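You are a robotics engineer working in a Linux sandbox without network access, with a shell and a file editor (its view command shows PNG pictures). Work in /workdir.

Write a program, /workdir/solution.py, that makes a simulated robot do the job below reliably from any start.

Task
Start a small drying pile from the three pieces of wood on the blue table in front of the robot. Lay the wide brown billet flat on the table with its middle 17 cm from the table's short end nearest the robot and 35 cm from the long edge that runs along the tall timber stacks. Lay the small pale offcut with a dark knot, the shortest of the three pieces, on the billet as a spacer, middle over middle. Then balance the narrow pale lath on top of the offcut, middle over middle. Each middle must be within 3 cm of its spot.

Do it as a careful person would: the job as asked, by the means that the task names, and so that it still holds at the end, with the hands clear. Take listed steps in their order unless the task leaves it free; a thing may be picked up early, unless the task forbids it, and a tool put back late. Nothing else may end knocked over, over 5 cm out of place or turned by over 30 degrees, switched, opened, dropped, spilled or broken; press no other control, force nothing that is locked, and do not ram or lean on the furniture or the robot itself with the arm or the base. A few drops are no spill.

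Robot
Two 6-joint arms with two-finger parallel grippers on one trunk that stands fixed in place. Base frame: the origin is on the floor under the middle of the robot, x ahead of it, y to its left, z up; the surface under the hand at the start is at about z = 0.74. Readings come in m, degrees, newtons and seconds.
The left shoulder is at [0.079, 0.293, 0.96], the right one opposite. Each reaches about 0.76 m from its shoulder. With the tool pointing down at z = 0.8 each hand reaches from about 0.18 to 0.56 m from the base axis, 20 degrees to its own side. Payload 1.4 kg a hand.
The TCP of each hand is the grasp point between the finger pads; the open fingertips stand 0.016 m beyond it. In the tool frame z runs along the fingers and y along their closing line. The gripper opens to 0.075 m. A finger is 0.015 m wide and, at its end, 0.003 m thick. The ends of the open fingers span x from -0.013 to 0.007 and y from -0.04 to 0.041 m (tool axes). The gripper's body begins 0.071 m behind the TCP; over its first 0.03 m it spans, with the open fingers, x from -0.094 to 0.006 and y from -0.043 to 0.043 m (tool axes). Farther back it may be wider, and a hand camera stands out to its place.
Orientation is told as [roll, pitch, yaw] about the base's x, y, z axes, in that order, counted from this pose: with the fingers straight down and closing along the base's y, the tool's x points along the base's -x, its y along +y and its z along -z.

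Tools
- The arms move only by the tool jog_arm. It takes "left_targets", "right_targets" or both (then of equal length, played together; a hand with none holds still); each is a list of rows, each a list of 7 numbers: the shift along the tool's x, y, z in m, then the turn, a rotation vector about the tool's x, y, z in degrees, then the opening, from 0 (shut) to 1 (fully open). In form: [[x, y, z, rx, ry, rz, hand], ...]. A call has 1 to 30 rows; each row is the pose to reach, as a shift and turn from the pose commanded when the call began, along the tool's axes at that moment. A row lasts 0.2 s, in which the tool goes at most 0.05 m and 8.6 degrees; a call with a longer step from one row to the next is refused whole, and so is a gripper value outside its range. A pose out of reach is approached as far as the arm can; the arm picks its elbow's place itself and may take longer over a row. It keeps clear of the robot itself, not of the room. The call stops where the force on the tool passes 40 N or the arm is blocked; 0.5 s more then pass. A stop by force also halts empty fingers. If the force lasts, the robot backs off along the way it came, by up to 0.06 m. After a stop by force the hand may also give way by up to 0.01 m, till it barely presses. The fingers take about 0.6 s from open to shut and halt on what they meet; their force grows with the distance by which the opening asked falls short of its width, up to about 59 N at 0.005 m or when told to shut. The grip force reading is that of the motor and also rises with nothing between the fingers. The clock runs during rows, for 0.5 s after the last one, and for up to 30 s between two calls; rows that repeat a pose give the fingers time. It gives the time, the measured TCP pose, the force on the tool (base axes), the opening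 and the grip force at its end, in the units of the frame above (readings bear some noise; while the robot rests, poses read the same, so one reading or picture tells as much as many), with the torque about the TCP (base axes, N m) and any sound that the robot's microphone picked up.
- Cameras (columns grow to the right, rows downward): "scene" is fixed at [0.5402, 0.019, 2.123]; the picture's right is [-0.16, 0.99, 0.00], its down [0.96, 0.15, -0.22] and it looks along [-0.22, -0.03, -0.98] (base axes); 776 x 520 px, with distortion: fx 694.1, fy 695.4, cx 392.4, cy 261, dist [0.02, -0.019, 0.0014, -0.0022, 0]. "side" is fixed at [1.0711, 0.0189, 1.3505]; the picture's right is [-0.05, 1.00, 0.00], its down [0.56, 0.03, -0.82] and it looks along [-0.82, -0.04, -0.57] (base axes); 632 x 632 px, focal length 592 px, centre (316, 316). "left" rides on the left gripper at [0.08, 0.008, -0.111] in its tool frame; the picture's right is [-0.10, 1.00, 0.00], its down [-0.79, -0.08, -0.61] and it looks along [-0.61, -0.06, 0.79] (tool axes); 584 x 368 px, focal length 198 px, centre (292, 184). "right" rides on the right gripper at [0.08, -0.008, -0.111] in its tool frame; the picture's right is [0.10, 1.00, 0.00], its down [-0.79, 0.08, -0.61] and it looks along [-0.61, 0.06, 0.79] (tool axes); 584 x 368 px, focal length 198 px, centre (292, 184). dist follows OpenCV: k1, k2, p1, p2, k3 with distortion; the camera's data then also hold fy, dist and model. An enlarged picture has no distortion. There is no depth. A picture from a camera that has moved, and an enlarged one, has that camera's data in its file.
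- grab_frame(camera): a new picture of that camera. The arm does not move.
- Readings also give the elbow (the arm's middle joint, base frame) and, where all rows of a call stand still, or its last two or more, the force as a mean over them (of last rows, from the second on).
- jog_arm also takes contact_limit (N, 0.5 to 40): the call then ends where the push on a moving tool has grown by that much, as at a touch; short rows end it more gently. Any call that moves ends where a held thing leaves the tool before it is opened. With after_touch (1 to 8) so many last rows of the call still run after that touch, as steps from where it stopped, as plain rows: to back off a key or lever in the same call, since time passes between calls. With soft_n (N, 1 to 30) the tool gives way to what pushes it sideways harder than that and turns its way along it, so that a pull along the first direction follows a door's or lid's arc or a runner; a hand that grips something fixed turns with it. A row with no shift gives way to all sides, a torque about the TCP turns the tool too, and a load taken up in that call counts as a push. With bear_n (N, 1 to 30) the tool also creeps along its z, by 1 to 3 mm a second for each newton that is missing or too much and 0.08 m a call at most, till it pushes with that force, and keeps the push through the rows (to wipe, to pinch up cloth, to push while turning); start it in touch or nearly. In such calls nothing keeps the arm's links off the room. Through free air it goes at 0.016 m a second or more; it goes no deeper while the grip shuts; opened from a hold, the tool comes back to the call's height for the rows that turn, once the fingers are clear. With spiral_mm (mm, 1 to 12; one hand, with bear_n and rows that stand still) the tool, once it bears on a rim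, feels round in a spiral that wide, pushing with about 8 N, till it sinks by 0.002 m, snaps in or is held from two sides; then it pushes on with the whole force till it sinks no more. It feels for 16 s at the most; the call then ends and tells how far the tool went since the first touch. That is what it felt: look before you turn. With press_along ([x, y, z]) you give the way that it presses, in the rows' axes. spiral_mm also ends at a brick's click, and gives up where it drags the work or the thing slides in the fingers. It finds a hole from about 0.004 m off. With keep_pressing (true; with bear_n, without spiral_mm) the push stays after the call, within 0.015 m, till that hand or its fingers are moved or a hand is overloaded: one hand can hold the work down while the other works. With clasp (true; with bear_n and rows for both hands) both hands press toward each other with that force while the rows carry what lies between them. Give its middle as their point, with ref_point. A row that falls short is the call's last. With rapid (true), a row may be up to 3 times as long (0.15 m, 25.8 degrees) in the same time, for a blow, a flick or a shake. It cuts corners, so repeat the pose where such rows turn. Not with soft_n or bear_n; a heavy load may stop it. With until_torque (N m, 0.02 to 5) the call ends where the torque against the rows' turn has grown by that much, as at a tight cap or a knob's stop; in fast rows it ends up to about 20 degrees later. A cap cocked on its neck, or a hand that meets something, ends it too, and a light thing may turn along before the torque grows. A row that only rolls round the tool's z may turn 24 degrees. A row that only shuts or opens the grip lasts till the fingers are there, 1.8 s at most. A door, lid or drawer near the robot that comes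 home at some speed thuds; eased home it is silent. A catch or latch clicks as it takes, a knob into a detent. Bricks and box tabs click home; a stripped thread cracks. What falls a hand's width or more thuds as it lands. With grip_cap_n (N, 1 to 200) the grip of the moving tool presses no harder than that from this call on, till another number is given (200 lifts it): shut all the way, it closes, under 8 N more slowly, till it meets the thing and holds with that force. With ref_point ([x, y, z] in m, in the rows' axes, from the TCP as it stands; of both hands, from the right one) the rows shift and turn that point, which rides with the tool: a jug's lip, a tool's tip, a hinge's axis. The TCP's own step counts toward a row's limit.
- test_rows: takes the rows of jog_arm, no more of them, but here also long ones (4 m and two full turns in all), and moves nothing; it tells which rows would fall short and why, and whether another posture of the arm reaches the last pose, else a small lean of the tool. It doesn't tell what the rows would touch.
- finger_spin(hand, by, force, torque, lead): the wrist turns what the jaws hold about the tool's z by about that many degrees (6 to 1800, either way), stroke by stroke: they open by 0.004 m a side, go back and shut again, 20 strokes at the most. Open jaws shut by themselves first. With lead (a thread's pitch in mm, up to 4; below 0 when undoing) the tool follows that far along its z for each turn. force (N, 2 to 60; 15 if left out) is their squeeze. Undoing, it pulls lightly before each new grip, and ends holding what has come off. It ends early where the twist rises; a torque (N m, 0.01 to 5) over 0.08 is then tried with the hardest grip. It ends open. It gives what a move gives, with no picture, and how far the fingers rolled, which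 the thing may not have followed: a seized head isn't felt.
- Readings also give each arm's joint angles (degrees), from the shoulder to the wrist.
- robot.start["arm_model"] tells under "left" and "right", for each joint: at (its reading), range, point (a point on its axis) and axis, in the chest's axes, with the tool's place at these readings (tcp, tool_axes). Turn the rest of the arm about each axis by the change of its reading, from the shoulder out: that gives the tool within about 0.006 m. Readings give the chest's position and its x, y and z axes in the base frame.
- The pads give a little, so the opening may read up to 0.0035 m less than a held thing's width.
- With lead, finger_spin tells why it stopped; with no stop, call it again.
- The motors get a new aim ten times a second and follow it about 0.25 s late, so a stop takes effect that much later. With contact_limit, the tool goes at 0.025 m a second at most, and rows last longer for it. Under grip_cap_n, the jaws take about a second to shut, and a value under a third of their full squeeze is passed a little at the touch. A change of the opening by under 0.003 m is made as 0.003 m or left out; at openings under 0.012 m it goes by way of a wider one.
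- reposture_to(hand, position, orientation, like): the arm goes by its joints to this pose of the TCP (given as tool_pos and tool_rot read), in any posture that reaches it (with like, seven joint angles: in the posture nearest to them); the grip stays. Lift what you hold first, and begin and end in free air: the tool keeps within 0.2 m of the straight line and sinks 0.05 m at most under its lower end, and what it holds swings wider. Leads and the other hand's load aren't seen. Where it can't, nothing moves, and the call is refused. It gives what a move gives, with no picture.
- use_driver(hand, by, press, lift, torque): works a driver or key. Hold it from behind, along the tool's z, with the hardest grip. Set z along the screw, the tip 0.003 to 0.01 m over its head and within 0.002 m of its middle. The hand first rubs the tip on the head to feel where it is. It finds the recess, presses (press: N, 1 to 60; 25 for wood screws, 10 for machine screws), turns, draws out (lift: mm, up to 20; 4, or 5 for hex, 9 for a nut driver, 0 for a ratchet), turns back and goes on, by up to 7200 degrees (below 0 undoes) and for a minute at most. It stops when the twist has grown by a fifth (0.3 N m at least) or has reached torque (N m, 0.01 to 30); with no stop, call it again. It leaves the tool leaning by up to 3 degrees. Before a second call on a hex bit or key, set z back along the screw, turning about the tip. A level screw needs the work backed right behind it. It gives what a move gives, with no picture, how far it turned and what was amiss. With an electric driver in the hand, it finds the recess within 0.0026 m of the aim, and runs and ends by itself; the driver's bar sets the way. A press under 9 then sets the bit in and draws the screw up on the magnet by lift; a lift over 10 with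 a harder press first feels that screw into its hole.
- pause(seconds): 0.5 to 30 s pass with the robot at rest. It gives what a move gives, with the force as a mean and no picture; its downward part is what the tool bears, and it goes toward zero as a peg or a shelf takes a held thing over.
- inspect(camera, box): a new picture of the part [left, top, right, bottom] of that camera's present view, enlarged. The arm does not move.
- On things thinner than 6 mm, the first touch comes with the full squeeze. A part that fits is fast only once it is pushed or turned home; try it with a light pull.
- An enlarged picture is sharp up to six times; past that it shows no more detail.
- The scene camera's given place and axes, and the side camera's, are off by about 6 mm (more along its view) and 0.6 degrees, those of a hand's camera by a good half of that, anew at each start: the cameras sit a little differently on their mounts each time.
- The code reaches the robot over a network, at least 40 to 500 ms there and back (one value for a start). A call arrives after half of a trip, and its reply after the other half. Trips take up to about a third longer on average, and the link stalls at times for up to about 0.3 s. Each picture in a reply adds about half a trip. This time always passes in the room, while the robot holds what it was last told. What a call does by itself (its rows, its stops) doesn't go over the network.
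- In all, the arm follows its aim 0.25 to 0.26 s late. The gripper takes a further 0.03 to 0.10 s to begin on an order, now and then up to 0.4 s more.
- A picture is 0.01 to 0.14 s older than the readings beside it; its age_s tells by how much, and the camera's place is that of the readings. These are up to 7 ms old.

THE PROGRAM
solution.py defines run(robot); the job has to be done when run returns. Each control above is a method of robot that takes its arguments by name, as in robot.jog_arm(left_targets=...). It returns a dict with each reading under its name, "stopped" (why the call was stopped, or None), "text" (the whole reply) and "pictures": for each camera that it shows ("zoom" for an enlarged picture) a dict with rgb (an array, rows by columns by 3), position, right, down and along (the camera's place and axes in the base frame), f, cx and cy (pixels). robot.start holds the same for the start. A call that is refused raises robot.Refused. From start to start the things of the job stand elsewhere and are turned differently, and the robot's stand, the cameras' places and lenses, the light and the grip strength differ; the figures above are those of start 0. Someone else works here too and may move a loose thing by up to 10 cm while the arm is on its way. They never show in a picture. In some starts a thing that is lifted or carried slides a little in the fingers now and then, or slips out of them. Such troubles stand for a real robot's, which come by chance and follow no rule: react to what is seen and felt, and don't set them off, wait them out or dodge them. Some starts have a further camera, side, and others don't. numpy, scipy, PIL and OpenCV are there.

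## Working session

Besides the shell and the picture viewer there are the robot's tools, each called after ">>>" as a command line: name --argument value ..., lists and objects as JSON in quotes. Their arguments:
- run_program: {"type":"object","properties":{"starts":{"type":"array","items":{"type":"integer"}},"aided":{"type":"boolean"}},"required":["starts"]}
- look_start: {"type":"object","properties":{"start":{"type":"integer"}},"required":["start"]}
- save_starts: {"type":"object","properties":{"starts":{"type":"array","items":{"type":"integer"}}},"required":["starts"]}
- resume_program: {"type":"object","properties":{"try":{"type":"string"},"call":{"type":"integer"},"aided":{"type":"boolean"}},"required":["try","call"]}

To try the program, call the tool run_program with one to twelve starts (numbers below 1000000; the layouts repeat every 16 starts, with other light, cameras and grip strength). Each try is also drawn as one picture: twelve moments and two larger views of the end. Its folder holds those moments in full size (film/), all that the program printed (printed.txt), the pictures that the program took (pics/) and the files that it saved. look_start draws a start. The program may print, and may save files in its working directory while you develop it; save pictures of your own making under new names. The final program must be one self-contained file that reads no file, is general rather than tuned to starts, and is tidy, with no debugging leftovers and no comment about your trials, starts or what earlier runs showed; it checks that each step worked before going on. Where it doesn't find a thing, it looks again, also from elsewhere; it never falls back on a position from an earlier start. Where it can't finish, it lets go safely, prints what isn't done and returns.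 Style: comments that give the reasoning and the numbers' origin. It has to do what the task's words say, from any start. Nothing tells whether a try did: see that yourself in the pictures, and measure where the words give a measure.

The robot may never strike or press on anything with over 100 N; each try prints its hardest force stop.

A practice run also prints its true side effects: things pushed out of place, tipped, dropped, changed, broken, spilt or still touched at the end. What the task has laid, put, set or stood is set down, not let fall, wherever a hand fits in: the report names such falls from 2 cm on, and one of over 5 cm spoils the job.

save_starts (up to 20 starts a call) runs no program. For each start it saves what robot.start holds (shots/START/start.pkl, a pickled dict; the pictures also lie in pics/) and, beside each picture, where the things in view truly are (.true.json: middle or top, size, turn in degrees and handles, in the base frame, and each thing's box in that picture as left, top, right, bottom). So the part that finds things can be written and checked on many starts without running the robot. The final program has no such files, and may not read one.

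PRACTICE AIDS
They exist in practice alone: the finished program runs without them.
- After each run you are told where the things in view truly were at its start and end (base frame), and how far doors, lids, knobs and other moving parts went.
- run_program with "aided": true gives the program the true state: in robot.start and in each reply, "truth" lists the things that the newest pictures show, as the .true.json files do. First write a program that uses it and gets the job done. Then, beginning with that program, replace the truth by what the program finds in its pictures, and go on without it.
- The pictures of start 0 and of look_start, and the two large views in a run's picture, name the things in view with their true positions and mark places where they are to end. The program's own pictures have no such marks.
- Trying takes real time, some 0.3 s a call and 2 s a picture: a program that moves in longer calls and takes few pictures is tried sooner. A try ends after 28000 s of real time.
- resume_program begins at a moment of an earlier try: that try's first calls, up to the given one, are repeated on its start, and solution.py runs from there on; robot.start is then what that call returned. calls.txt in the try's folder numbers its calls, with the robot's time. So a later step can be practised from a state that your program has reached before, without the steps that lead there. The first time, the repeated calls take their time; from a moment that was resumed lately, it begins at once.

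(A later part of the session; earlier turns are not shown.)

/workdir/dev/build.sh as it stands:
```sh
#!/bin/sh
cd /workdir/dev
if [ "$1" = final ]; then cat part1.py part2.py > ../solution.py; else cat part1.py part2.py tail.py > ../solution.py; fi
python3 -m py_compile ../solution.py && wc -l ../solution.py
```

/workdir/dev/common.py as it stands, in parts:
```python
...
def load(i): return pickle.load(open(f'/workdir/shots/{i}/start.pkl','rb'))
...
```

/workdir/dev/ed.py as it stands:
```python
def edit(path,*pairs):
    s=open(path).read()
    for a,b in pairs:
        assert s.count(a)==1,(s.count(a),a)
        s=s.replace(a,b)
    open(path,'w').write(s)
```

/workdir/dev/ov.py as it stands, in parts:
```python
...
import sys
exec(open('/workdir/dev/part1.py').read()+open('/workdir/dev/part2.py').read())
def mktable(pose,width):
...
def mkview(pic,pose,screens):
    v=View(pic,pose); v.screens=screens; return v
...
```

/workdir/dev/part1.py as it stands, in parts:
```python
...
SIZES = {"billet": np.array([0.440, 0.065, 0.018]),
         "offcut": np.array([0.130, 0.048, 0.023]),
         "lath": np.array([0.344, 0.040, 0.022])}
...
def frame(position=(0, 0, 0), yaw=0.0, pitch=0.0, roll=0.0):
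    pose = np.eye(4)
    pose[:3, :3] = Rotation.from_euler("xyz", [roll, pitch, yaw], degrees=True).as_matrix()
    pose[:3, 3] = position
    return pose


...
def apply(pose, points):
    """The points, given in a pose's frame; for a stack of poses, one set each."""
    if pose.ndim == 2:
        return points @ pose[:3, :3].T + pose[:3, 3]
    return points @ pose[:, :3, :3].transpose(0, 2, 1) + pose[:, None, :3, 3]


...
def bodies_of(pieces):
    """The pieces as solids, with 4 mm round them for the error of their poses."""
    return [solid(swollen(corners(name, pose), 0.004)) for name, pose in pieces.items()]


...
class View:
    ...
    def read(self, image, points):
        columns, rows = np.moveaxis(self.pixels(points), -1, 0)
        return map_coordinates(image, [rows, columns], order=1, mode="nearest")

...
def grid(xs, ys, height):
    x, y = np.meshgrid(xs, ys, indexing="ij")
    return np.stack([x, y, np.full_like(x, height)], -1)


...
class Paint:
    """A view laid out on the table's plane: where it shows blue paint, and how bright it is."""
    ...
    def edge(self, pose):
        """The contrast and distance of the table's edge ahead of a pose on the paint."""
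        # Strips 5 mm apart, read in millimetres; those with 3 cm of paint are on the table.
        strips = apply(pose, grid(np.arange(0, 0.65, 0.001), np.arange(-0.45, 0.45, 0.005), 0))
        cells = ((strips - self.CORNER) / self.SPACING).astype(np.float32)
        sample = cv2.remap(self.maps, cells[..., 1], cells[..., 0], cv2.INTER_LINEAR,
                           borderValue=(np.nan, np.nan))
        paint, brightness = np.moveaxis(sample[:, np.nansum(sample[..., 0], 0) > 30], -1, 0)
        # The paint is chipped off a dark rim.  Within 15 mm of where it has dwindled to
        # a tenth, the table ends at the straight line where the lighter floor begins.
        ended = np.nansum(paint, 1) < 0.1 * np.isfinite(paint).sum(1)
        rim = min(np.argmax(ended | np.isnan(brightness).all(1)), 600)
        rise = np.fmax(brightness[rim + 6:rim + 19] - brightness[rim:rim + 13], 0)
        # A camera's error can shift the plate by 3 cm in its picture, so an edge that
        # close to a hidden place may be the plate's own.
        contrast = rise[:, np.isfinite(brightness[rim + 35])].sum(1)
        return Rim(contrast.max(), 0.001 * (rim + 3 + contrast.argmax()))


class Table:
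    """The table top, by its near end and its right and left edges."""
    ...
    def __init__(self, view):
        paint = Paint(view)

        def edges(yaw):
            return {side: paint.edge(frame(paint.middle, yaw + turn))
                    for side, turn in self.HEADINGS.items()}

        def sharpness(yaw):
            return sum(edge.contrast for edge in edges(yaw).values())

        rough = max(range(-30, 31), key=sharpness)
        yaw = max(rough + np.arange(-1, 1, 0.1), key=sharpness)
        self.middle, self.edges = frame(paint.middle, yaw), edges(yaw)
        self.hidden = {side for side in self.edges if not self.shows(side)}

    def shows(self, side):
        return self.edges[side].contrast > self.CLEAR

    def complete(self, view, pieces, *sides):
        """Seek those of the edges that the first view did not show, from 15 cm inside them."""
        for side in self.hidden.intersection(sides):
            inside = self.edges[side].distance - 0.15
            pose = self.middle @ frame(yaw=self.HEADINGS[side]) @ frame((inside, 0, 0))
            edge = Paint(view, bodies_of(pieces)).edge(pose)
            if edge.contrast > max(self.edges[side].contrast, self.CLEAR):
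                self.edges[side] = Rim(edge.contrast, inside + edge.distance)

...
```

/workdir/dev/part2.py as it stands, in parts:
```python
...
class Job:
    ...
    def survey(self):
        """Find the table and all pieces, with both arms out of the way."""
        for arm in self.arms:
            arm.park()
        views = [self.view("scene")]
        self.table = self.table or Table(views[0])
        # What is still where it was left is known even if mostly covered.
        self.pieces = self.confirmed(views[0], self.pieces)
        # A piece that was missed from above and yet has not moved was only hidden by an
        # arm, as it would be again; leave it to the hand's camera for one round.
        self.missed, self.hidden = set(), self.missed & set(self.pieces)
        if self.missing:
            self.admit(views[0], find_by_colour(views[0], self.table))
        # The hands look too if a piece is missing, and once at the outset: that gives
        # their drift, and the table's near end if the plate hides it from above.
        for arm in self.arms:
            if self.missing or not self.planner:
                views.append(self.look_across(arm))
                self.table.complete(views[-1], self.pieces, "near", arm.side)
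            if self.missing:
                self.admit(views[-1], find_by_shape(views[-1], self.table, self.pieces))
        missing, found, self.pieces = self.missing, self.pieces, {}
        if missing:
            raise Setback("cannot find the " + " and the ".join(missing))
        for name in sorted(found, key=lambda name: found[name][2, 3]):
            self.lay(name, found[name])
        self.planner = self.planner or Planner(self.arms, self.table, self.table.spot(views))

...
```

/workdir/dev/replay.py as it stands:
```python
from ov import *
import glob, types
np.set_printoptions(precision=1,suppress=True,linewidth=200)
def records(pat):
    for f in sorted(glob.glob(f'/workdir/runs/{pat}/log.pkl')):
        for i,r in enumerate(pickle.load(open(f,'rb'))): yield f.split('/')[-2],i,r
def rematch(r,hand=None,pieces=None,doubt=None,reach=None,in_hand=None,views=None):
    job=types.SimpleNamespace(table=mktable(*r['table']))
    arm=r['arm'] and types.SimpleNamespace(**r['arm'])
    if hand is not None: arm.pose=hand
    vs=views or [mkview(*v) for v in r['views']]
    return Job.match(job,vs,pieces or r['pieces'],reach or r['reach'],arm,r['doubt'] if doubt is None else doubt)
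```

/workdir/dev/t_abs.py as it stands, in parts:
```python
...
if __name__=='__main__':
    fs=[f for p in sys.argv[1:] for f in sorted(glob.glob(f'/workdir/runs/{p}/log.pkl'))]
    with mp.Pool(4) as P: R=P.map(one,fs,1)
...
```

```bash
cd /workdir/runs/040_start19020; cut -c1-330 trace.txt; ls pics | grep png
```

```text
   jog 5.5 l 15 [  7.5 478.6  57.3] [-0.6  0.1 29.9  1. ]  -> [258.7 527.9 930.8] [-0.1, 0.2, -29.9] F [-2.6, -3.3, -0.9] w 0.075 0.0   
   jog 8.3 r 11 [  76.7 -324.3   51.9] [  0.2   0.3 -30.1   1. ]  -> [ 258.1 -529.1  930.9] [0.1, 0.1, 29.9] F [-2.6, 3.6, -1.1] w 0.075 0.1   
look#0 
look#1 | o [276.1 218.4 751.5] [ 0.  -0.  -2.4] err [-17.9  -0.6   0.5] tilt 0 | l [ 425.7 -397.6  751. ] [ 0.   0.  -0.5] err [-18.3  -4.6   0. ] tilt 0 
   jog 20.6 l 11 [-278.7 -281.5   -9.7] [-0.2 -0.1 60.1  1. ]  -> [358.7 147.7 939.3] [0.3, -0.6, -89.9] F [-3.9, 2.7, -0.8] w 0.075 0.0   
look#2 l dhand [-7.   7.2 -3.8] [ 1.4  1.4 -0.8] drift [-7.   7.2 -3.8] [ 1.4  1.4 -0.8] | o [277.2 217.9 751.5] [-0.  -0.  -2.1] err [-16.8  -1.1   0.5] tilt 0 | l [ 425.6 -398.2  751. ] [ 0.  -0.  -0.2] err [-18.4  -5.2   0. ] tilt 0 
   jog 24.4 l 12 [375.2 -89.7   0.3] [ -0.5  -1.2 -60.6   1. ]  -> [271.3 518.1 940.1] [0.0, -1.1, -29.4] F [-3.6, -2.0, -2.1] w 0.075 0.0   
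look#3 | o [277.4 217.7 751.5] [-0.  -0.  -1.8] err [-16.6  -1.3   0.5] tilt 0 | l [ 425.6 -398.2  751. ] [ 0.  -0.  -0.2] err [-18.4  -5.2   0. ] tilt 0 
   jog 27.6 r 10 [-193.6  132.2   -9.2] [  0.1  -0.  -60.1   1. ]  -> [ 358.5 -319.9  939.7] [-0.3, -0.3, 89.7] F [-3.2, -0.6, -1.3] w 0.075 0.1   
look#4 r dhand [0.  5.2 0.3] [ 1.  -0.1  1.9] drift [0.  5.2 0.3] [ 1.  -0.1  1.9] | o [276.4 218.7 751.5] [-0. -0. -2.] err [-17.6  -0.3   0.5] tilt 0 | l [ 425.6 -398.1  751. ] [ 0.  -0.  -0.2] err [-18.4  -5.1   0. ] tilt 0 
   jog 31.2 r 11 [215.7  99.1   8.9] [ 0.2  1.2 61.6  1. ]  -> [ 262.6 -534.2  931.3] [-1.1, 0.7, 29.0] F [-2.2, 2.9, -1.3] w 0.075 0.1   
look#5 | o [276.4 218.7 751.5] [-0. -0. -2.] err [-17.6  -0.3   0.5] tilt 0 | l [ 425.5 -398.6  751. ] [ 0.  -0.  -0.1] err [-18.5  -5.6   0. ] tilt 0 
look#6 
look#7 | o [276.1 218.4 751.5] [ -0.    0.  177.6] err [-17.9  -0.6   0.5] tilt 0 | l [ 425.7 -397.4  751. ] [ 0.   0.  -0.6] err [-18.3  -4.4   0. ] tilt 0 
   jog 36.5 l 11 [-270.1 -284.3    1.5] [ 0.  -1.  59.8  1. ]  -> [366.  142.3 944.6] [1.7, -1.9, -89.0] F [-4.0, 3.2, -1.9] w 0.075 0.1   
look#8 l dhand [-1.5  0.4 -2.5] [ 0.1  0.3 -0.8] drift [-8.6  7.6 -6.3] [ 1.4  1.7 -1.6] | o [276.3 218.2 751.5] [  0.    0.  177.9] err [-17.7  -0.8   0.5] tilt 0 | l [ 425.6 -398.2  751. ] [ 0.  -0.  -0.2] err [-18.4  -5.2   0. ] tilt 0 
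   jog 40.2 l 12 [382.  -89.4  -7.8] [ -0.1   0.6 -60.5   1. ]  -> [271.7 522.2 939.7] [0.0, -1.8, -28.6] F [-2.6, -3.3, -2.0] w 0.075 0.0   
look#9 | o [276.4 217.9 751.5] [  0.    0.  178.2] err [-17.6  -1.1   0.5] tilt 0 | l [ 425.6 -398.2  751. ] [ 0.  -0.  -0.2] err [-18.4  -5.2   0. ] tilt 0 
   jog 43.4 r 10 [-187.4  137.1  -13.3] [ -0.3  -0.3 -59.1   1. ]  -> [ 360.7 -324.1  938.4] [0.0, 0.5, 86.9] F [-0.9, -0.9, -0.8] w 0.075 0.0   
look#10 r dhand [-8.8 -0.6 -7.5] [0.5 3.5 0.3] drift [-8.8  4.6 -7.2] [1.5 3.3 2.2] | o [276.1 218.8 751.5] [  0.   0. 178.] err [-17.9  -0.2   0.5] tilt 0 | l [ 426.1 -398.2  751. ] [ 0.  -0.  -0.2] err [-17.9  -5.2   0. ] tilt 0 
   jog 47.0 r 11 [215.   82.3   3.3] [ 3.4 -1.  59.   1. ]  -> [ 270.5 -534.7  939.1] [-3.1, -1.7, 29.1] F [-1.4, 2.6, -0.3] w 0.075 0.0   
look#11 | o [276.1 218.8 751.5] [  0.   0. 178.] err [-17.9  -0.2   0.5] tilt 0 | l [ 426.2 -398.7  751. ] [ 0.  -0.  -0.1] err [-17.8  -5.7   0. ] tilt 0 
look#12 
look#13 | o [276.  218.4 751.5] [ -0.    0.  177.6] err [-18.   -0.6   0.5] tilt 0 | l [ 425.7 -397.6  751. ] [ 0.   0.  -0.5] err [-18.3  -4.6   0. ] tilt 0 
   jog 52.0 l 9 [-216.7 -194.9    0.2] [  0.5  -0.2 -30.2   1. ]  -> [368.1 248.2 948. ] [-2.0, -1.7, 1.4] F [-3.9, 0.9, -1.4] w 0.075 0.0   
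look#14 l dhand [-4.1 -3.4 -4.2] [-0.3 -0.1 -0.2] drift [-12.6   4.3 -10.5] [ 1.1  1.6 -1.9] | o [276.4 218.9 751.5] [ -0.   0. 178.] err [-17.6  -0.1   0.5] tilt 0 | l [ 425.4 -398.2  751. ] [ 0.   0.  -0.2] err [-18.6  -5.2   0. ] tilt 0 
   jog 55.5 l 10 [ 88.8 280.   -4.8] [-0.8  0.3 29.6  1. ]  -> [272.  526.3 940.8] [0.1, -1.4, -27.8] F [-2.6, -3.2, -1.0] w 0.075 0.0   
look#15 | o [276.6 218.9 751.5] [ -0.    0.  178.3] err [-17.4  -0.1   0.5] tilt 0 | l [ 425.4 -398.3  751. ] [ 0.   0.  -0.1] err [-18.6  -5.3   0. ] tilt 0 
   jog 57.9 r 6 [-135.8   41.2   -6.4] [-0.3 -0.4 31.2  1. ]  -> [ 369.8 -434.8  948.7] [-1.2, -3.7, -2.6] F [-4.1, 1.1, -2.0] w 0.075 0.0   
look#16 r dhand [ 4.   2.  -0.4] [ 1.  -2.   0.2] drift [-4.8  6.6 -7.6] [2.5 1.3 2.4] | o [276.1 218.9 751.5] [ -0.    0.  178.1] err [-17.9  -0.1   0.5] tilt 0 | l [ 424.8 -398.5  751. ] [ 0.   0.  -0.3] err [-19.2  -5.5   0. ] tilt 0 
   jog 60.7 r 7 [ 100.5 -106.5    6.9] [  0.6   2.6 -30.3   1. ]  -> [ 267.  -535.8  936.2] [-2.2, 0.4, 27.6] F [3.2, -1.8, 0.7] w 0.075 0.0   
look#17 | o [276.1 218.9 751.5] [ -0.    0.  178.1] err [-17.9  -0.1   0.5] tilt 0 | l [ 424.5 -398.5  751. ] [ 0.   0.  -0.3] err [-19.5  -5.5   0. ] tilt 0 
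look#18 
look#19 | o [276.  218.3 751.5] [ -0.    0.  177.6] err [-18.   -0.7   0.5] tilt 0 | l [ 425.7 -397.5  751. ] [ 0.   0.  -0.5] err [-18.3  -4.5   0. ] tilt 0 
   jog 66.0 l 9 [-217.7 -196.8   -4.8] [  0.4  -0.4 -29.7   1. ]  -> [370.8 248.  953.2] [-1.6, -2.1, 1.5] F [-4.3, 0.4, -1.1] w 0.075 0.1   
look#20 l dhand [-1.2 -0.4 -2.2] [-0.1 -0.5  0. ] drift [-13.8   3.9 -12.8] [ 1.1  1.1 -1.8] | o [276.2 218.9 751.5] [ -0.    0.  177.9] err [-17.8  -0.1   0.5] tilt 0 | l [ 425.5 -398.2  751. ] [ 0.   0.  -0.1] err [-18.5  -5.2   0. ] tilt 0 
   jog 69.3 l 10 [ 89.8 280.7  -1.1] [-0.3  1.1 29.7  1. ]  -> [273.6 525.6 944.9] [0.0, -0.9, -27.7] F [-2.1, -1.9, -1.0] w 0.075 0.0   
look#21 | o [276.3 218.7 751.5] [ -0.    0.  178.2] err [-17.7  -0.3   0.5] tilt 0 | l [ 425.4 -398.3  751. ] [ 0.   0.  -0.1] err [-18.6  -5.3   0. ] tilt 0 
   jog 71.8 r 6 [-133.5   43.9  -14. ] [ 0.5 -0.5 30.   1. ]  -> [ 362.  -434.9  948.7] [-2.7, -1.8, -2.2] F [-4.0, 0.3, -3.4] w 0.075 0.0   
look#22 r dhand [ 0.9 -0.  -2.1] [ 0.3 -0.3 -0. ] drift [-3.9  6.6 -9.7] [2.8 1.  2.4] | o [276.  218.8 751.5] [ -0.   0. 178.] err [-18.   -0.2   0.5] tilt 0 | l [ 425.4 -398.2  751. ] [ 0.   0.  -0.1] err [-18.6  -5.2   0. ] tilt 0 
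   jog 74.6 r 7 [  94.3 -104.9   11.2] [ -0.1   0.6 -29.9   1. ]  -> [ 266.4 -537.5  938. ] [-2.7, 0.9, 27.5] F [3.3, -1.9, 0.9] w 0.075 0.1   
look#23 | o [276.  218.8 751.5] [ -0.   0. 178.] err [-18.   -0.2   0.5] tilt 0 | l [ 425.2 -398.2  751. ] [ 0.   0.  -0.1] err [-18.8  -5.2   0. ] tilt 0 
000_left.png
000_right.png
000_scene.png
000_side.png
004_scene.png
007_left.png
008_scene.png
012_right.png
013_scene.png
015_scene.png
017_left.png
018_scene.png
022_right.png
023_scene.png
025_scene.png
027_left.png
028_scene.png
032_right.png
033_scene.png
035_scene.png
037_left.png
038_scene.png
042_right.png
043_scene.png
```

View /workdir/runs/040_start19020/film.png

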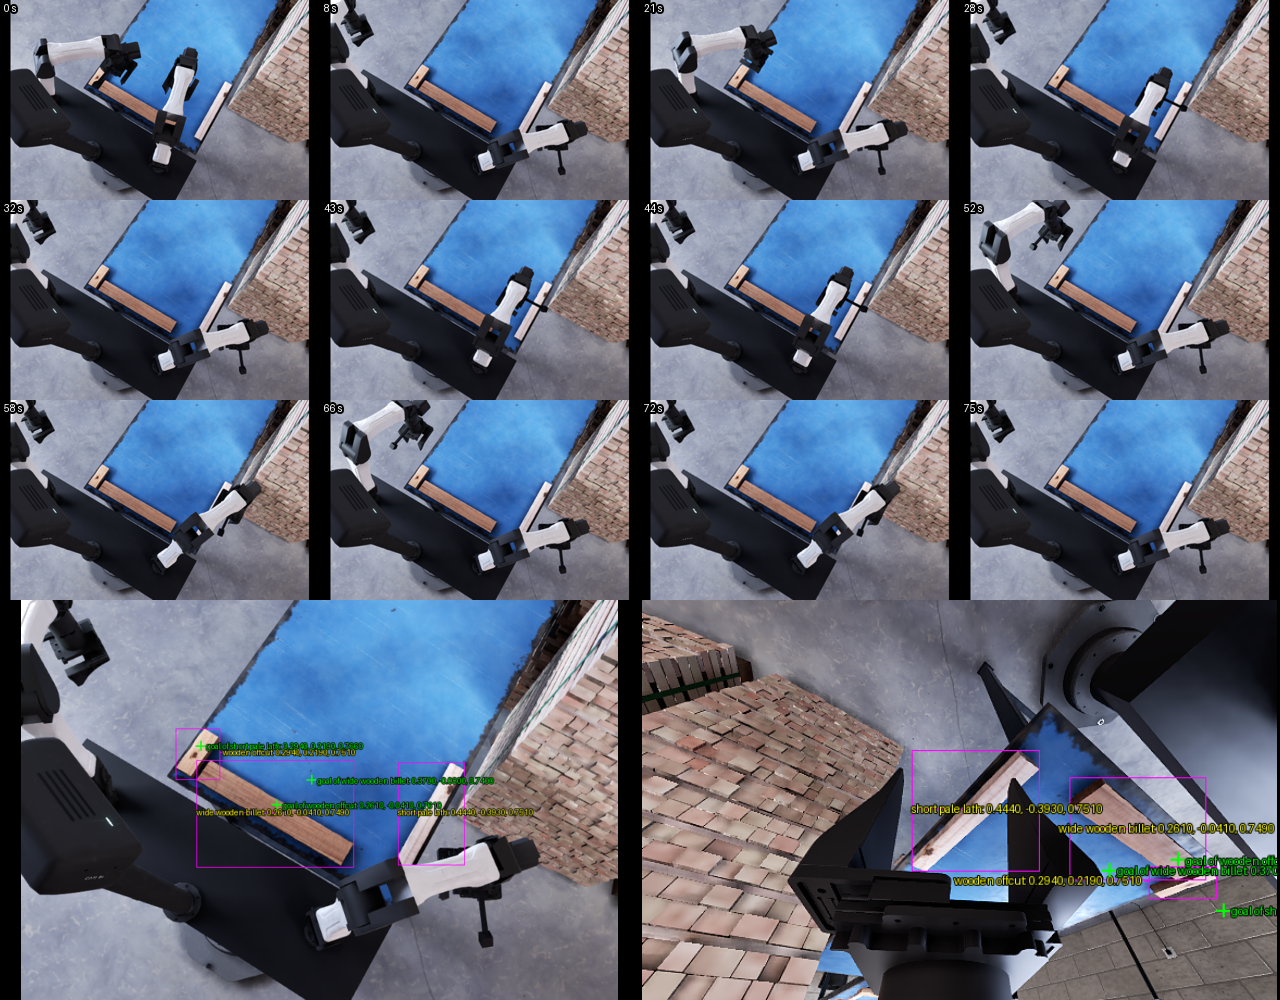

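```bash
cd /workdir/dev; export OMP_NUM_THREADS=1; cat > t_dbg.py <<'E'
from replay import *
L=pickle.load(open('/workdir/runs/040_start19020/log.pkl','rb'))
for i in (0,3,5,23): print(i,L[i]['tab']['edges'],L[i]['tab']['middle'][:3,3],L[i]['table'][0][:3,3], L[i]['goal'])
r=L[0]; pic,pose,scr=r['views'][0]; v=mkview(pic,pose,scr)
t=Table(v); p=Paint(v)
pose=t.middle@frame(yaw=180)
strips = apply(pose, grid(np.arange(0, 0.65, 0.001), np.arange(-0.45, 0.45, 0.005), 0))
cells = ((strips - p.CORNER) / p.SPACING).astype(np.float32)
sample = cv2.remap(p.maps, cells[..., 1], cells[..., 0], cv2.INTER_LINEAR, borderValue=(np.nan, np.nan))
paint, br = np.moveaxis(sample[:, np.nansum(sample[..., 0], 0) > 30], -1, 0)
for d in range(int(t.edges['near'].distance*1000)-40,int(t.edges['near'].distance*1000)+110,4): print(d,'x=%.3f'%strips[d,90,0],int(np.nansum(paint[d])),np.isfinite(paint[d]).sum(),np.isfinite(br[d]).sum())
rgb=np.dstack([v.read(v.rgb[...,c],strips) for c in range(3)]).astype(np.uint8)
a=np.nan_to_num(sample[...,0],nan=0.5); b=np.dstack([a*255]*3).astype(np.uint8); b[np.isnan(sample[...,1])]=(255,0,255)
o=np.hstack([cv2.resize(x,None,fx=5,fy=1,interpolation=cv2.INTER_NEAREST) for x in (rgb,b)]); o[int(t.edges['near'].distance*1000),::4]=(255,0,0)
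Image.fromarray(o).save('/workdir/pics/o.png')
E
grep -q Image common.py || sed -i '1a from PIL import Image' t_dbg.py; python3 t_dbg.py
```

```text
0 {'near': (np.float32(18.771921), np.float64(0.362)), 'right': (np.float32(40.67813), np.float64(0.338)), 'left': (np.float32(62.46476), np.float64(0.34500000000000003))} [ 0.6 -0.1  0.7] [ 0.3 -0.4  0.7] {'name': 'far table top', 'top': [0.37, -0.08, 0.74], 'size': [0.64, 0.3], 'yaw': 90.0}
3 {'near': (np.float32(18.771921), np.float64(0.362)), 'right': (np.float32(40.67813), np.float64(0.338)), 'left': (np.float32(62.46476), np.float64(0.34500000000000003))} [ 0.6 -0.1  0.7] [ 0.3 -0.4  0.7] {'name': 'far table top', 'top': [0.37, -0.08, 0.74], 'size': [0.64, 0.3], 'yaw': 90.0}
5 {'near': (np.float32(18.771921), np.float64(0.362)), 'right': (np.float32(40.67813), np.float64(0.338)), 'left': (np.float32(62.46476), np.float64(0.34500000000000003))} [ 0.6 -0.1  0.7] [ 0.3 -0.4  0.7] {'name': 'far table top', 'top': [0.37, -0.08, 0.74], 'size': [0.64, 0.3], 'yaw': 90.0}
23 {'near': (np.float32(18.771921), np.float64(0.362)), 'right': (np.float32(40.67813), np.float64(0.338)), 'left': (np.float32(62.46476), np.float64(0.34500000000000003))} [ 0.6 -0.1  0.7] [ 0.3 -0.4  0.7] {'name': 'far table top', 'top': [0.37, -0.08, 0.74], 'size': [0.64, 0.3], 'yaw': 90.0}
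322 x=0.314 95 97 108
326 x=0.310 94 96 107
330 x=0.306 94 96 107
334 x=0.302 93 95 106
338 x=0.298 92 94 105
342 x=0.294 92 94 105
346 x=0.290 91 93 104
350 x=0.286 89 92 103
354 x=0.282 77 92 103
358 x=0.278 6 28 102
362 x=0.274 0 2 101
366 x=0.270 0 2 101
370 x=0.266 0 2 101
374 x=0.262 0 1 101
378 x=0.258 0 1 100
382 x=0.254 0 0 100
386 x=0.250 0 0 100
390 x=0.246 0 0 100
394 x=0.242 0 0 100
398 x=0.238 0 0 99
402 x=0.234 0 0 99
406 x=0.230 0 1 99
410 x=0.226 0 1 99
414 x=0.222 0 0 98
418 x=0.218 0 1 98
422 x=0.214 0 2 98
426 x=0.210 1 31 98
430 x=0.206 45 98 98
434 x=0.202 73 97 97
438 x=0.198 56 97 97
442 x=0.194 31 97 97
446 x=0.190 8 96 96
450 x=0.186 2 96 96
454 x=0.182 0 96 96
458 x=0.178 0 96 96
462 x=0.174 0 8 30
466 x=0.170 0 0 0
470 x=0.166 0 0 0
```

View /workdir/pics/o.png

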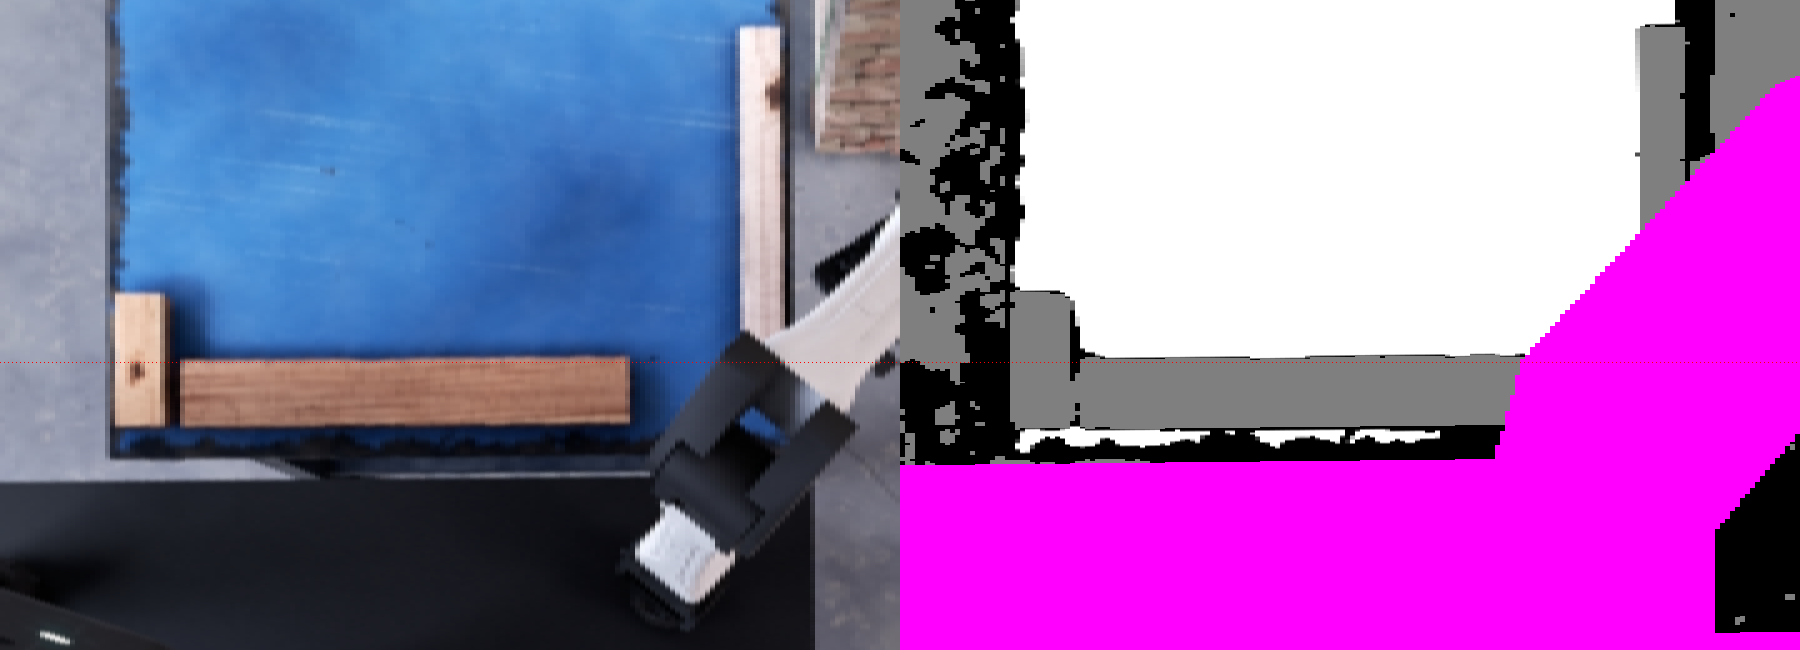

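```bash
cd /workdir/dev; export OMP_NUM_THREADS=1; cp part1.py part1_v40.py; cp part2.py part2_v40.py; cat > t_edge.py <<'E'
from replay import *
import sys
# for every logged run: the scene's edges, and what each lookout makes of the near end and its own long edge
old={}; exec(open('part1_v40.py').read(),old)
rows=[]
for f in [f for p in sys.argv[1:] for f in sorted(glob.glob(f'/workdir/runs/{p}/log.pkl'))]:
    L=pickle.load(open(f,'rb'))
    if not L: continue
    v=mkview(*L[0]['views'][0]); t=Table(v); t0=old['Table'](v)
    msg=f.split('/')[-2]
    d=(t.pose-t0.pose)[:2,3]*1000
    rec=dict(run=msg,d=d,dw=(t.width-t0.width)*1000,hid=t.hidden,hid0=t0.hidden,hands=[])
    for r in [r for r in L[:7] if r['arm'] and r['doubt'][0]==0.01][:2]:
        hv=mkview(r['views'][0][0],r['cams'][0],r['views'][0][2])
        for known in (r['after'],{}):
            P=Paint(hv,bodies_of(known))
            for side in ('near',r['arm']['side']):
                inside=t.edges[side].distance-0.15
                e=P.edge(t.middle@frame(yaw=t.HEADINGS[side])@frame((inside,0,0)))
                rec['hands'].append((r['arm']['side'],side,bool(known),float(e.contrast),1000*(e.distance-0.15),side in t.hidden))
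    rows.append(rec)
    if abs(d).max()>1.5 or abs(rec['dw'])>1.5 or t.hidden!=t0.hidden: print(msg,'changed',d,rec['dw'],t0.hidden,t.hidden)
    for h in rec['hands']:
        if h[3]>10 and abs(h[4])>20: print(msg,'hand',h)
pickle.dump(rows,open('edge_rows.pkl','wb'))
H=np.array([h[3:5] for r in rows for h in r['hands'] if not h[5]]); ok=H[:,0]>10
print(len(rows),'runs; clear',ok.mean(),np.percentile(H[ok,1],[0,1,10,50,90,99,100]))
E
python3 - <<'E'
from ed import edit
edit('part1.py',('''        ended = np.nansum(paint, 1) < 0.1 * np.isfinite(paint).sum(1)
''','''        # The 1 keeps a few dark strips between pieces of wood from deciding that.
        ended = np.nansum(paint, 1) + 1 < 0.1 * np.isfinite(paint).sum(1)
'''))
E
time python3 t_edge.py '02*' '03*' '04*'
```

```text
Still running in the background as job /tmp/bash_jobs.1000/301aa3e61ccd (pid 11045).
```

```bash
cat /tmp/bash_jobs.1000/301aa3e61ccd/stdout; ps aux | grep t_edge | head -3; ls -d /workdir/runs/0[234]*/log.pkl | wc -l
```

```text
agent    11271  0.0  0.0   4320  2628 ?        S    06:33   0:00 grep t_edge
119
```

```bash
cat /tmp/bash_jobs.1000/301aa3e61ccd/stdout /tmp/bash_jobs.1000/301aa3e61ccd/stderr; ps aux | grep t_edge | head -1; ls -lu --time-style=full-iso /workdir/runs/0[234]*/log.pkl | sort -k6,7 | tail -3
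```

```text
-rw-r--r-- 1 agent agent 53110020 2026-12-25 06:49:30.021254337 +0000 /workdir/runs/035_start19015/log.pkl
-rw-r--r-- 1 agent agent 65610838 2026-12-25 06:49:47.993254337 +0000 /workdir/runs/035_start19016/log.pkl
-rw-r--r-- 1 agent agent 58098252 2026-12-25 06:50:07.053254337 +0000 /workdir/runs/035_start19017/log.pkl
```

```bash
cat /tmp/bash_jobs.1000/301aa3e61ccd/stdout /tmp/bash_jobs.1000/301aa3e61ccd/stderr
```

```text
020_start14009 hand ('left', 'near', True, 26.711233139038086, np.float64(22.00000000000002), True)
020_start14009 hand ('left', 'near', False, 26.803176879882812, np.float64(22.00000000000002), True)
021_start16012 changed [-0.   0.3] 1.0000000000000009 set() {'left'}
021_start16012 hand ('left', 'near', False, 32.62621307373047, np.float64(-88.0), False)
022_start16012 changed [0. 0.] 1.0000000000000009 set() {'left'}
023_start16011 hand ('left', 'near', False, 14.90182876586914, np.float64(-69.99999999999999), False)
023_start16012 changed [-0.   0.3] 1.0000000000000009 set() {'left'}
024_start17015 hand ('left', 'near', False, 18.490833282470703, np.float64(-94.0), False)
024_start17018 changed [0. 0.] 3.0000000000001137 {'left'} {'left'}
025_start16012 changed [0. 0.] 1.0000000000000009 set() {'left'}
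025_start16012 hand ('left', 'near', False, 32.633724212646484, np.float64(-88.0), False)
032_start30011 hand ('left', 'near', False, 24.31155776977539, np.float64(-68.99999999999999), False)
032_start30092 changed [-33.6   1.2] 0.0 {'near'} {'near'}
032_start30092 hand ('left', 'near', False, 34.08495330810547, np.float64(-66.99999999999999), True)
032_start30092 hand ('right', 'near', True, 41.36055374145508, np.float64(21.000000000000018), True)
032_start30092 hand ('right', 'near', False, 41.36055374145508, np.float64(21.000000000000018), True)
033_start30087 hand ('left', 'near', False, 43.07084274291992, np.float64(-94.0), False)
035_start19010 hand ('left', 'near', False, 52.90919876098633, np.float64(-99.99999999999999), False)
035_start19015 hand ('left', 'near', False, 42.68563461303711, np.float64(-94.0), False)
040_start19020 changed [ 4.5 -2.8] 1.0000000000000009 set() set()
040_start19020 hand ('right', 'near', True, 25.44148063659668, np.float64(60.0), False)
040_start19020 hand ('right', 'near', False, 37.274009704589844, np.float64(62.0), False)
119 runs; clear 0.4489311163895487 [-100.   -89.4   -4.    -1.     2.     5.    62. ]

real	42m39.475s
user	30m12.750s
sys	13m50.131s
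```

```bash
cd /workdir/dev; cp part1_v40.py part1.py; python3 - <<'E'
import pickle,collections,numpy as np
R=pickle.load(open('edge_rows.pkl','rb'))
S=collections.defaultdict(list)
for r in R:
    lay=int(r['run'].split('start')[1])%16
    for h in r['hands']:
        S[h[:3]].append(h[3]>10 and abs(h[4])<25)
        if h[1]=='near' and not h[2]: S[('L',lay,h[0])].append('%d/%d'%(h[3],h[4]))
for k in S:
    if k[0]!='L': print(k,np.mean(S[k]).round(2),len(S[k]))
for k in sorted(k for k in S if k[0]=='L'): print(k,' '.join(S[k]))
E
```

```text
('left', 'near', True) 0.61 120
('left', 'left', True) 0.26 120
('left', 'near', False) 0.73 120
('left', 'left', False) 0.28 120
('right', 'near', True) 0.75 118
('right', 'right', True) 0.14 118
('right', 'near', False) 0.83 118
('right', 'right', False) 0.15 118
('L', 0, 'left') 6/24 0/-18 0/-17 3/24 7/24 4/25 4/16
('L', 0, 'right') 31/2 32/2 0/-31 32/0 31/-2 31/1 30/-2
('L', 1, 'left') 22/-2 28/-2 26/4 24/6 44/2 41/-5 39/-2 45/3 47/0 40/-2 46/-4 38/-3 38/-3 36/-1 43/3
('L', 1, 'right') 73/4 66/-3 72/3 76/7 73/4 72/-2 58/0 76/5 62/4 64/-4 71/0 70/7 67/5
('L', 2, 'left') 23/-7 27/-3 32/-2 34/-2 32/-2 52/-99 35/-2
('L', 2, 'right') 36/-4 35/-2 29/-4 33/-4 32/-4 33/-2 32/2
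('L', 3, 'left') 0/25 0/11 0/14 13/-2 11/-3 12/-5 16/-2 12/0
('L', 3, 'right') 3/15 0/-31 0/-27 36/0 34/-2 35/0 35/1 34/-1
('L', 4, 'left') 7/3 23/3 23/-2 23/1 19/4 15/2 22/3 16/2
('L', 4, 'right') 10/0 9/2 8/2 12/0 9/0 14/1 12/1 12/0
('L', 5, 'left') 17/-2 22/3 23/-2 24/-3 17/-2 15/0 19/0 21/-6 11/0 23/-4
('L', 5, 'right') 12/0 0/-1 14/-2 13/-1 9/0 13/-2 16/-2 9/2 14/0 13/-2
('L', 6, 'left') 26/1 30/-4 30/-4 25/-2 30/-4 24/1 17/0
('L', 6, 'right') 40/-3 34/-1 34/-3 35/-4 39/-5 50/0 36/-4
('L', 7, 'left') 49/2 0/-36 0/-36 18/-94 45/0 42/5 43/-94 42/-94 51/1
('L', 7, 'right') 36/-4 39/-4 0/-8 42/0 35/-2 45/-3 41/-2 44/-2 40/0
('L', 8, 'left') 36/0 31/-1 37/-3 39/1 33/-4 38/-4 35/-1
('L', 8, 'right') 41/3 36/-1 30/-4 35/-1 39/2 33/-3 38/0
('L', 9, 'left') 26/22 27/3 26/6 27/7 40/3 45/7 0/-43 0/-45 41/2 43/4 39/3 40/3 42/2 41/4
('L', 9, 'right') 8/46 1/32 6/33 7/16 26/3 24/5 27/0 0/-63 28/3 26/-2 27/3 24/-8 26/4 27/4
('L', 10, 'left') 19/3 105/1 74/0 13/5 22/1
('L', 10, 'right') 55/0 124/0 54/-2 39/2 44/1
('L', 11, 'left') 4/16 14/-69 4/16 3/16 24/-68 4/22 4/18
('L', 11, 'right') 42/-5 0/1 40/-4 41/-4 39/-1 41/-2 38/-5
('L', 12, 'left') 32/-88 0/-17 0/-13 32/-88 34/-66 19/-3 28/-2 37/0
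('L', 12, 'right') 40/-2 0/-4 0/-2 39/-2 41/21 43/-2 42/-2 37/62
('L', 13, 'left') 12/-2 0/-3 14/2 14/-2
('L', 13, 'right') 15/-1 18/-1 13/-2 12/-2
('L', 14, 'left') 24/-2 23/2
('L', 14, 'right') 43/-2 39/-2
('L', 15, 'left') 18/-2 18/0
('L', 15, 'right') 53/4 47/4
```

```bash
cd /workdir/dev; python3 - <<'E'
from ed import edit
edit('part1.py',('''        self.hidden = {side for side in self.edges if not self.shows(side)}
''',''),
('''        """Seek those of the edges that the first view did not show, from 15 cm inside them."""
        for side in self.hidden.intersection(sides):
            inside = self.edges[side].distance - 0.15
            pose = self.middle @ frame(yaw=self.HEADINGS[side]) @ frame((inside, 0, 0))
            edge = Paint(view, bodies_of(pieces)).edge(pose)
            if edge.contrast > max(self.edges[side].contrast, self.CLEAR):
''','''        """Seek edges in a further view, from 15 cm inside them.

        This adds those that have not shown yet.  And since a piece that spans a view
        of the table passes for its edge, one that lies a lath's width farther out wins.
        """
        paint = Paint(view, bodies_of(pieces))
        for side in sides:
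            inside = self.edges[side].distance - 0.15
            edge = paint.edge(self.middle @ frame(yaw=self.HEADINGS[side]) @ frame((inside, 0, 0)))
            farther = edge.distance - 0.15 > SIZES["lath"][1]
            if edge.contrast > self.CLEAR and (farther or not self.shows(side)):
'''))
edit('part2.py',('''        # their drift, and the table's near end if the plate hides it from above.''','''        # their drift, and the table's near end if it does not show from above.'''))
E
grep -n "\.hidden" part1.py part2.py; awk 'length>100' part1.py part2.py; sh build.sh
```

```text
part2.py:482:        self.missed, self.hidden = set(), set()
part2.py:523:        self.missed = above - self.hidden
part2.py:572:        self.missed, self.hidden = set(), self.missed & set(self.pieces)
1442 ../solution.py
```

>>> run_program --starts '[19020,30092,14009,16012,17018,16011]' --aided true

```text
start 19020: the program ran to its end; ended at 213 s after 155 calls; force stops 0; side effects: none; picture: runs/041_start19020/film.png
truly, at the start (base frame, m): wide wooden billet middle [0.261, -0.041, 0.749], turned 180.0 degrees; far table top top [0.37, -0.08, 0.74], turned 90.0 degrees; wooden offcut middle [0.294, 0.219, 0.751], turned 90.0 degrees; short pale lath middle [0.444, -0.393, 0.751], turned 90.0 degrees
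truly, at the end (base frame, m): wide wooden billet middle [0.404, -0.072, 0.749], turned 179.0 degrees; far table top top [0.37, -0.08, 0.74], turned 90.0 degrees; wooden offcut middle [0.404, -0.077, 0.77], turned -61.0 degrees; short pale lath middle [0.405, -0.074, 0.792], turned 179.0 degrees
Setback: cannot find the billet.
carry billet right 0 0 0; carry offcut left 0 0 10; carry lath right 0 0 0; The pile stands.
clock 212.5

start 30092: the program ran to its end; ended at 170 s after 144 calls; force stops 0; side effects: none; picture: runs/041_start30092/film.png
truly, at the start (base frame, m): wide wooden billet middle [0.261, -0.041, 0.749], turned 180.0 degrees; far table top top [0.37, -0.08, 0.74], turned 90.0 degrees; wooden offcut middle [0.294, 0.219, 0.751], turned 90.0 degrees; short pale lath middle [0.444, -0.393, 0.751], turned 90.0 degrees
truly, at the end (base frame, m): wide wooden billet middle [0.374, -0.074, 0.749], turned -180.0 degrees; far table top top [0.37, -0.08, 0.74], turned 90.0 degrees; wooden offcut middle [0.373, -0.075, 0.77], turned 105.0 degrees; short pale lath middle [0.374, -0.077, 0.792], turned -180.0 degrees
carry billet right 0 0 0; carry offcut left 0 0 0; carry lath right 0 0 0; The pile stands.
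clock 170.3

start 14009: the program ran to its end; ended at 251 s after 165 calls; force stops 0; side effects: none; picture: runs/041_start14009/film.png
truly, at the start (base frame, m): wide wooden billet middle [0.186, -0.086, 0.749], turned 180.0 degrees; far table top top [0.32, -0.08, 0.74], turned 90.0 degrees; wooden offcut middle [0.332, 0.193, 0.751], turned 90.0 degrees; short pale lath middle [0.346, -0.366, 0.751], turned 90.0 degrees
truly, at the end (base frame, m): wide wooden billet middle [0.322, -0.073, 0.749], turned -160.0 degrees; far table top top [0.32, -0.08, 0.74], turned 90.0 degrees; wooden offcut middle [0.325, -0.073, 0.77], turned 110.0 degrees; short pale lath middle [0.326, -0.072, 0.792], turned -160.0 degrees
draw billet right draw 10; Setback: the fingertips have slid off the billet.
carry billet right 0 0 0; carry offcut left 0 0 0; carry lath right 0 0 0; The pile stands.
clock 250.2

start 16012: the program ran to its end; ended at 184 s after 141 calls; force stops 0; side effects: none; picture: runs/041_start16012/film.png
truly, at the start (base frame, m): wide wooden billet middle [0.261, -0.041, 0.749], turned 180.0 degrees; far table top top [0.37, -0.08, 0.74], turned 90.0 degrees; wooden offcut middle [0.294, 0.219, 0.751], turned 90.0 degrees; short pale lath middle [0.444, -0.393, 0.751], turned 90.0 degrees
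truly, at the end (base frame, m): wide wooden billet middle [0.365, -0.081, 0.749], turned 179.0 degrees; far table top top [0.37, -0.08, 0.74], turned 90.0 degrees; wooden offcut middle [0.366, -0.083, 0.77], turned 119.0 degrees; short pale lath middle [0.368, -0.08, 0.792], turned 180.0 degrees
carry billet right 0 0 0; carry offcut left 0 0 0; carry lath right 0 0 0; The pile stands.
clock 183.2

start 17018: the program ran to its end; ended at 191 s after 153 calls; force stops 0; side effects: none; picture: runs/041_start17018/film.png
truly, at the start (base frame, m): wide wooden billet middle [0.34, 0.1, 0.749], turned 180.0 degrees; far table top top [0.47, 0.02, 0.74], turned 90.0 degrees; wooden offcut middle [0.463, 0.282, 0.751], turned 90.0 degrees; short pale lath middle [0.609, -0.277, 0.751], turned 90.0 degrees
truly, at the end (base frame, m): wide wooden billet middle [0.471, 0.03, 0.749], turned 140.0 degrees; far table top top [0.47, 0.02, 0.74], turned 90.0 degrees; wooden offcut middle [0.473, 0.028, 0.77], turned 50.0 degrees; short pale lath middle [0.479, 0.03, 0.792], turned 141.0 degrees
carry billet left 0 180 0; carry offcut left 0 0 -18; carry lath right 0 0 -32; The pile stands.
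clock 190.7

start 16011: the program ran to its end; ended at 284 s after 171 calls; force stops 0; side effects: none; picture: runs/041_start16011/film.png
truly, at the start (base frame, m): wide wooden billet middle [0.241, 0.027, 0.749], turned 180.0 degrees; far table top top [0.37, -0.08, 0.74], turned 90.0 degrees; wooden offcut middle [0.456, 0.238, 0.751], turned 90.0 degrees; short pale lath middle [0.505, -0.358, 0.751], turned 90.0 degrees
truly, at the end (base frame, m): wide wooden billet middle [0.364, -0.071, 0.749], turned 179.0 degrees; far table top top [0.37, -0.08, 0.74], turned 90.0 degrees; wooden offcut middle [0.364, -0.07, 0.77], turned 89.0 degrees; short pale lath middle [0.363, -0.064, 0.792], turned 180.0 degrees
draw billet left draw 10; carry billet right 0 0 0; carry offcut left 0 0 -10; carry lath right 0 0 0; The pile stands.
clock 283.5
```

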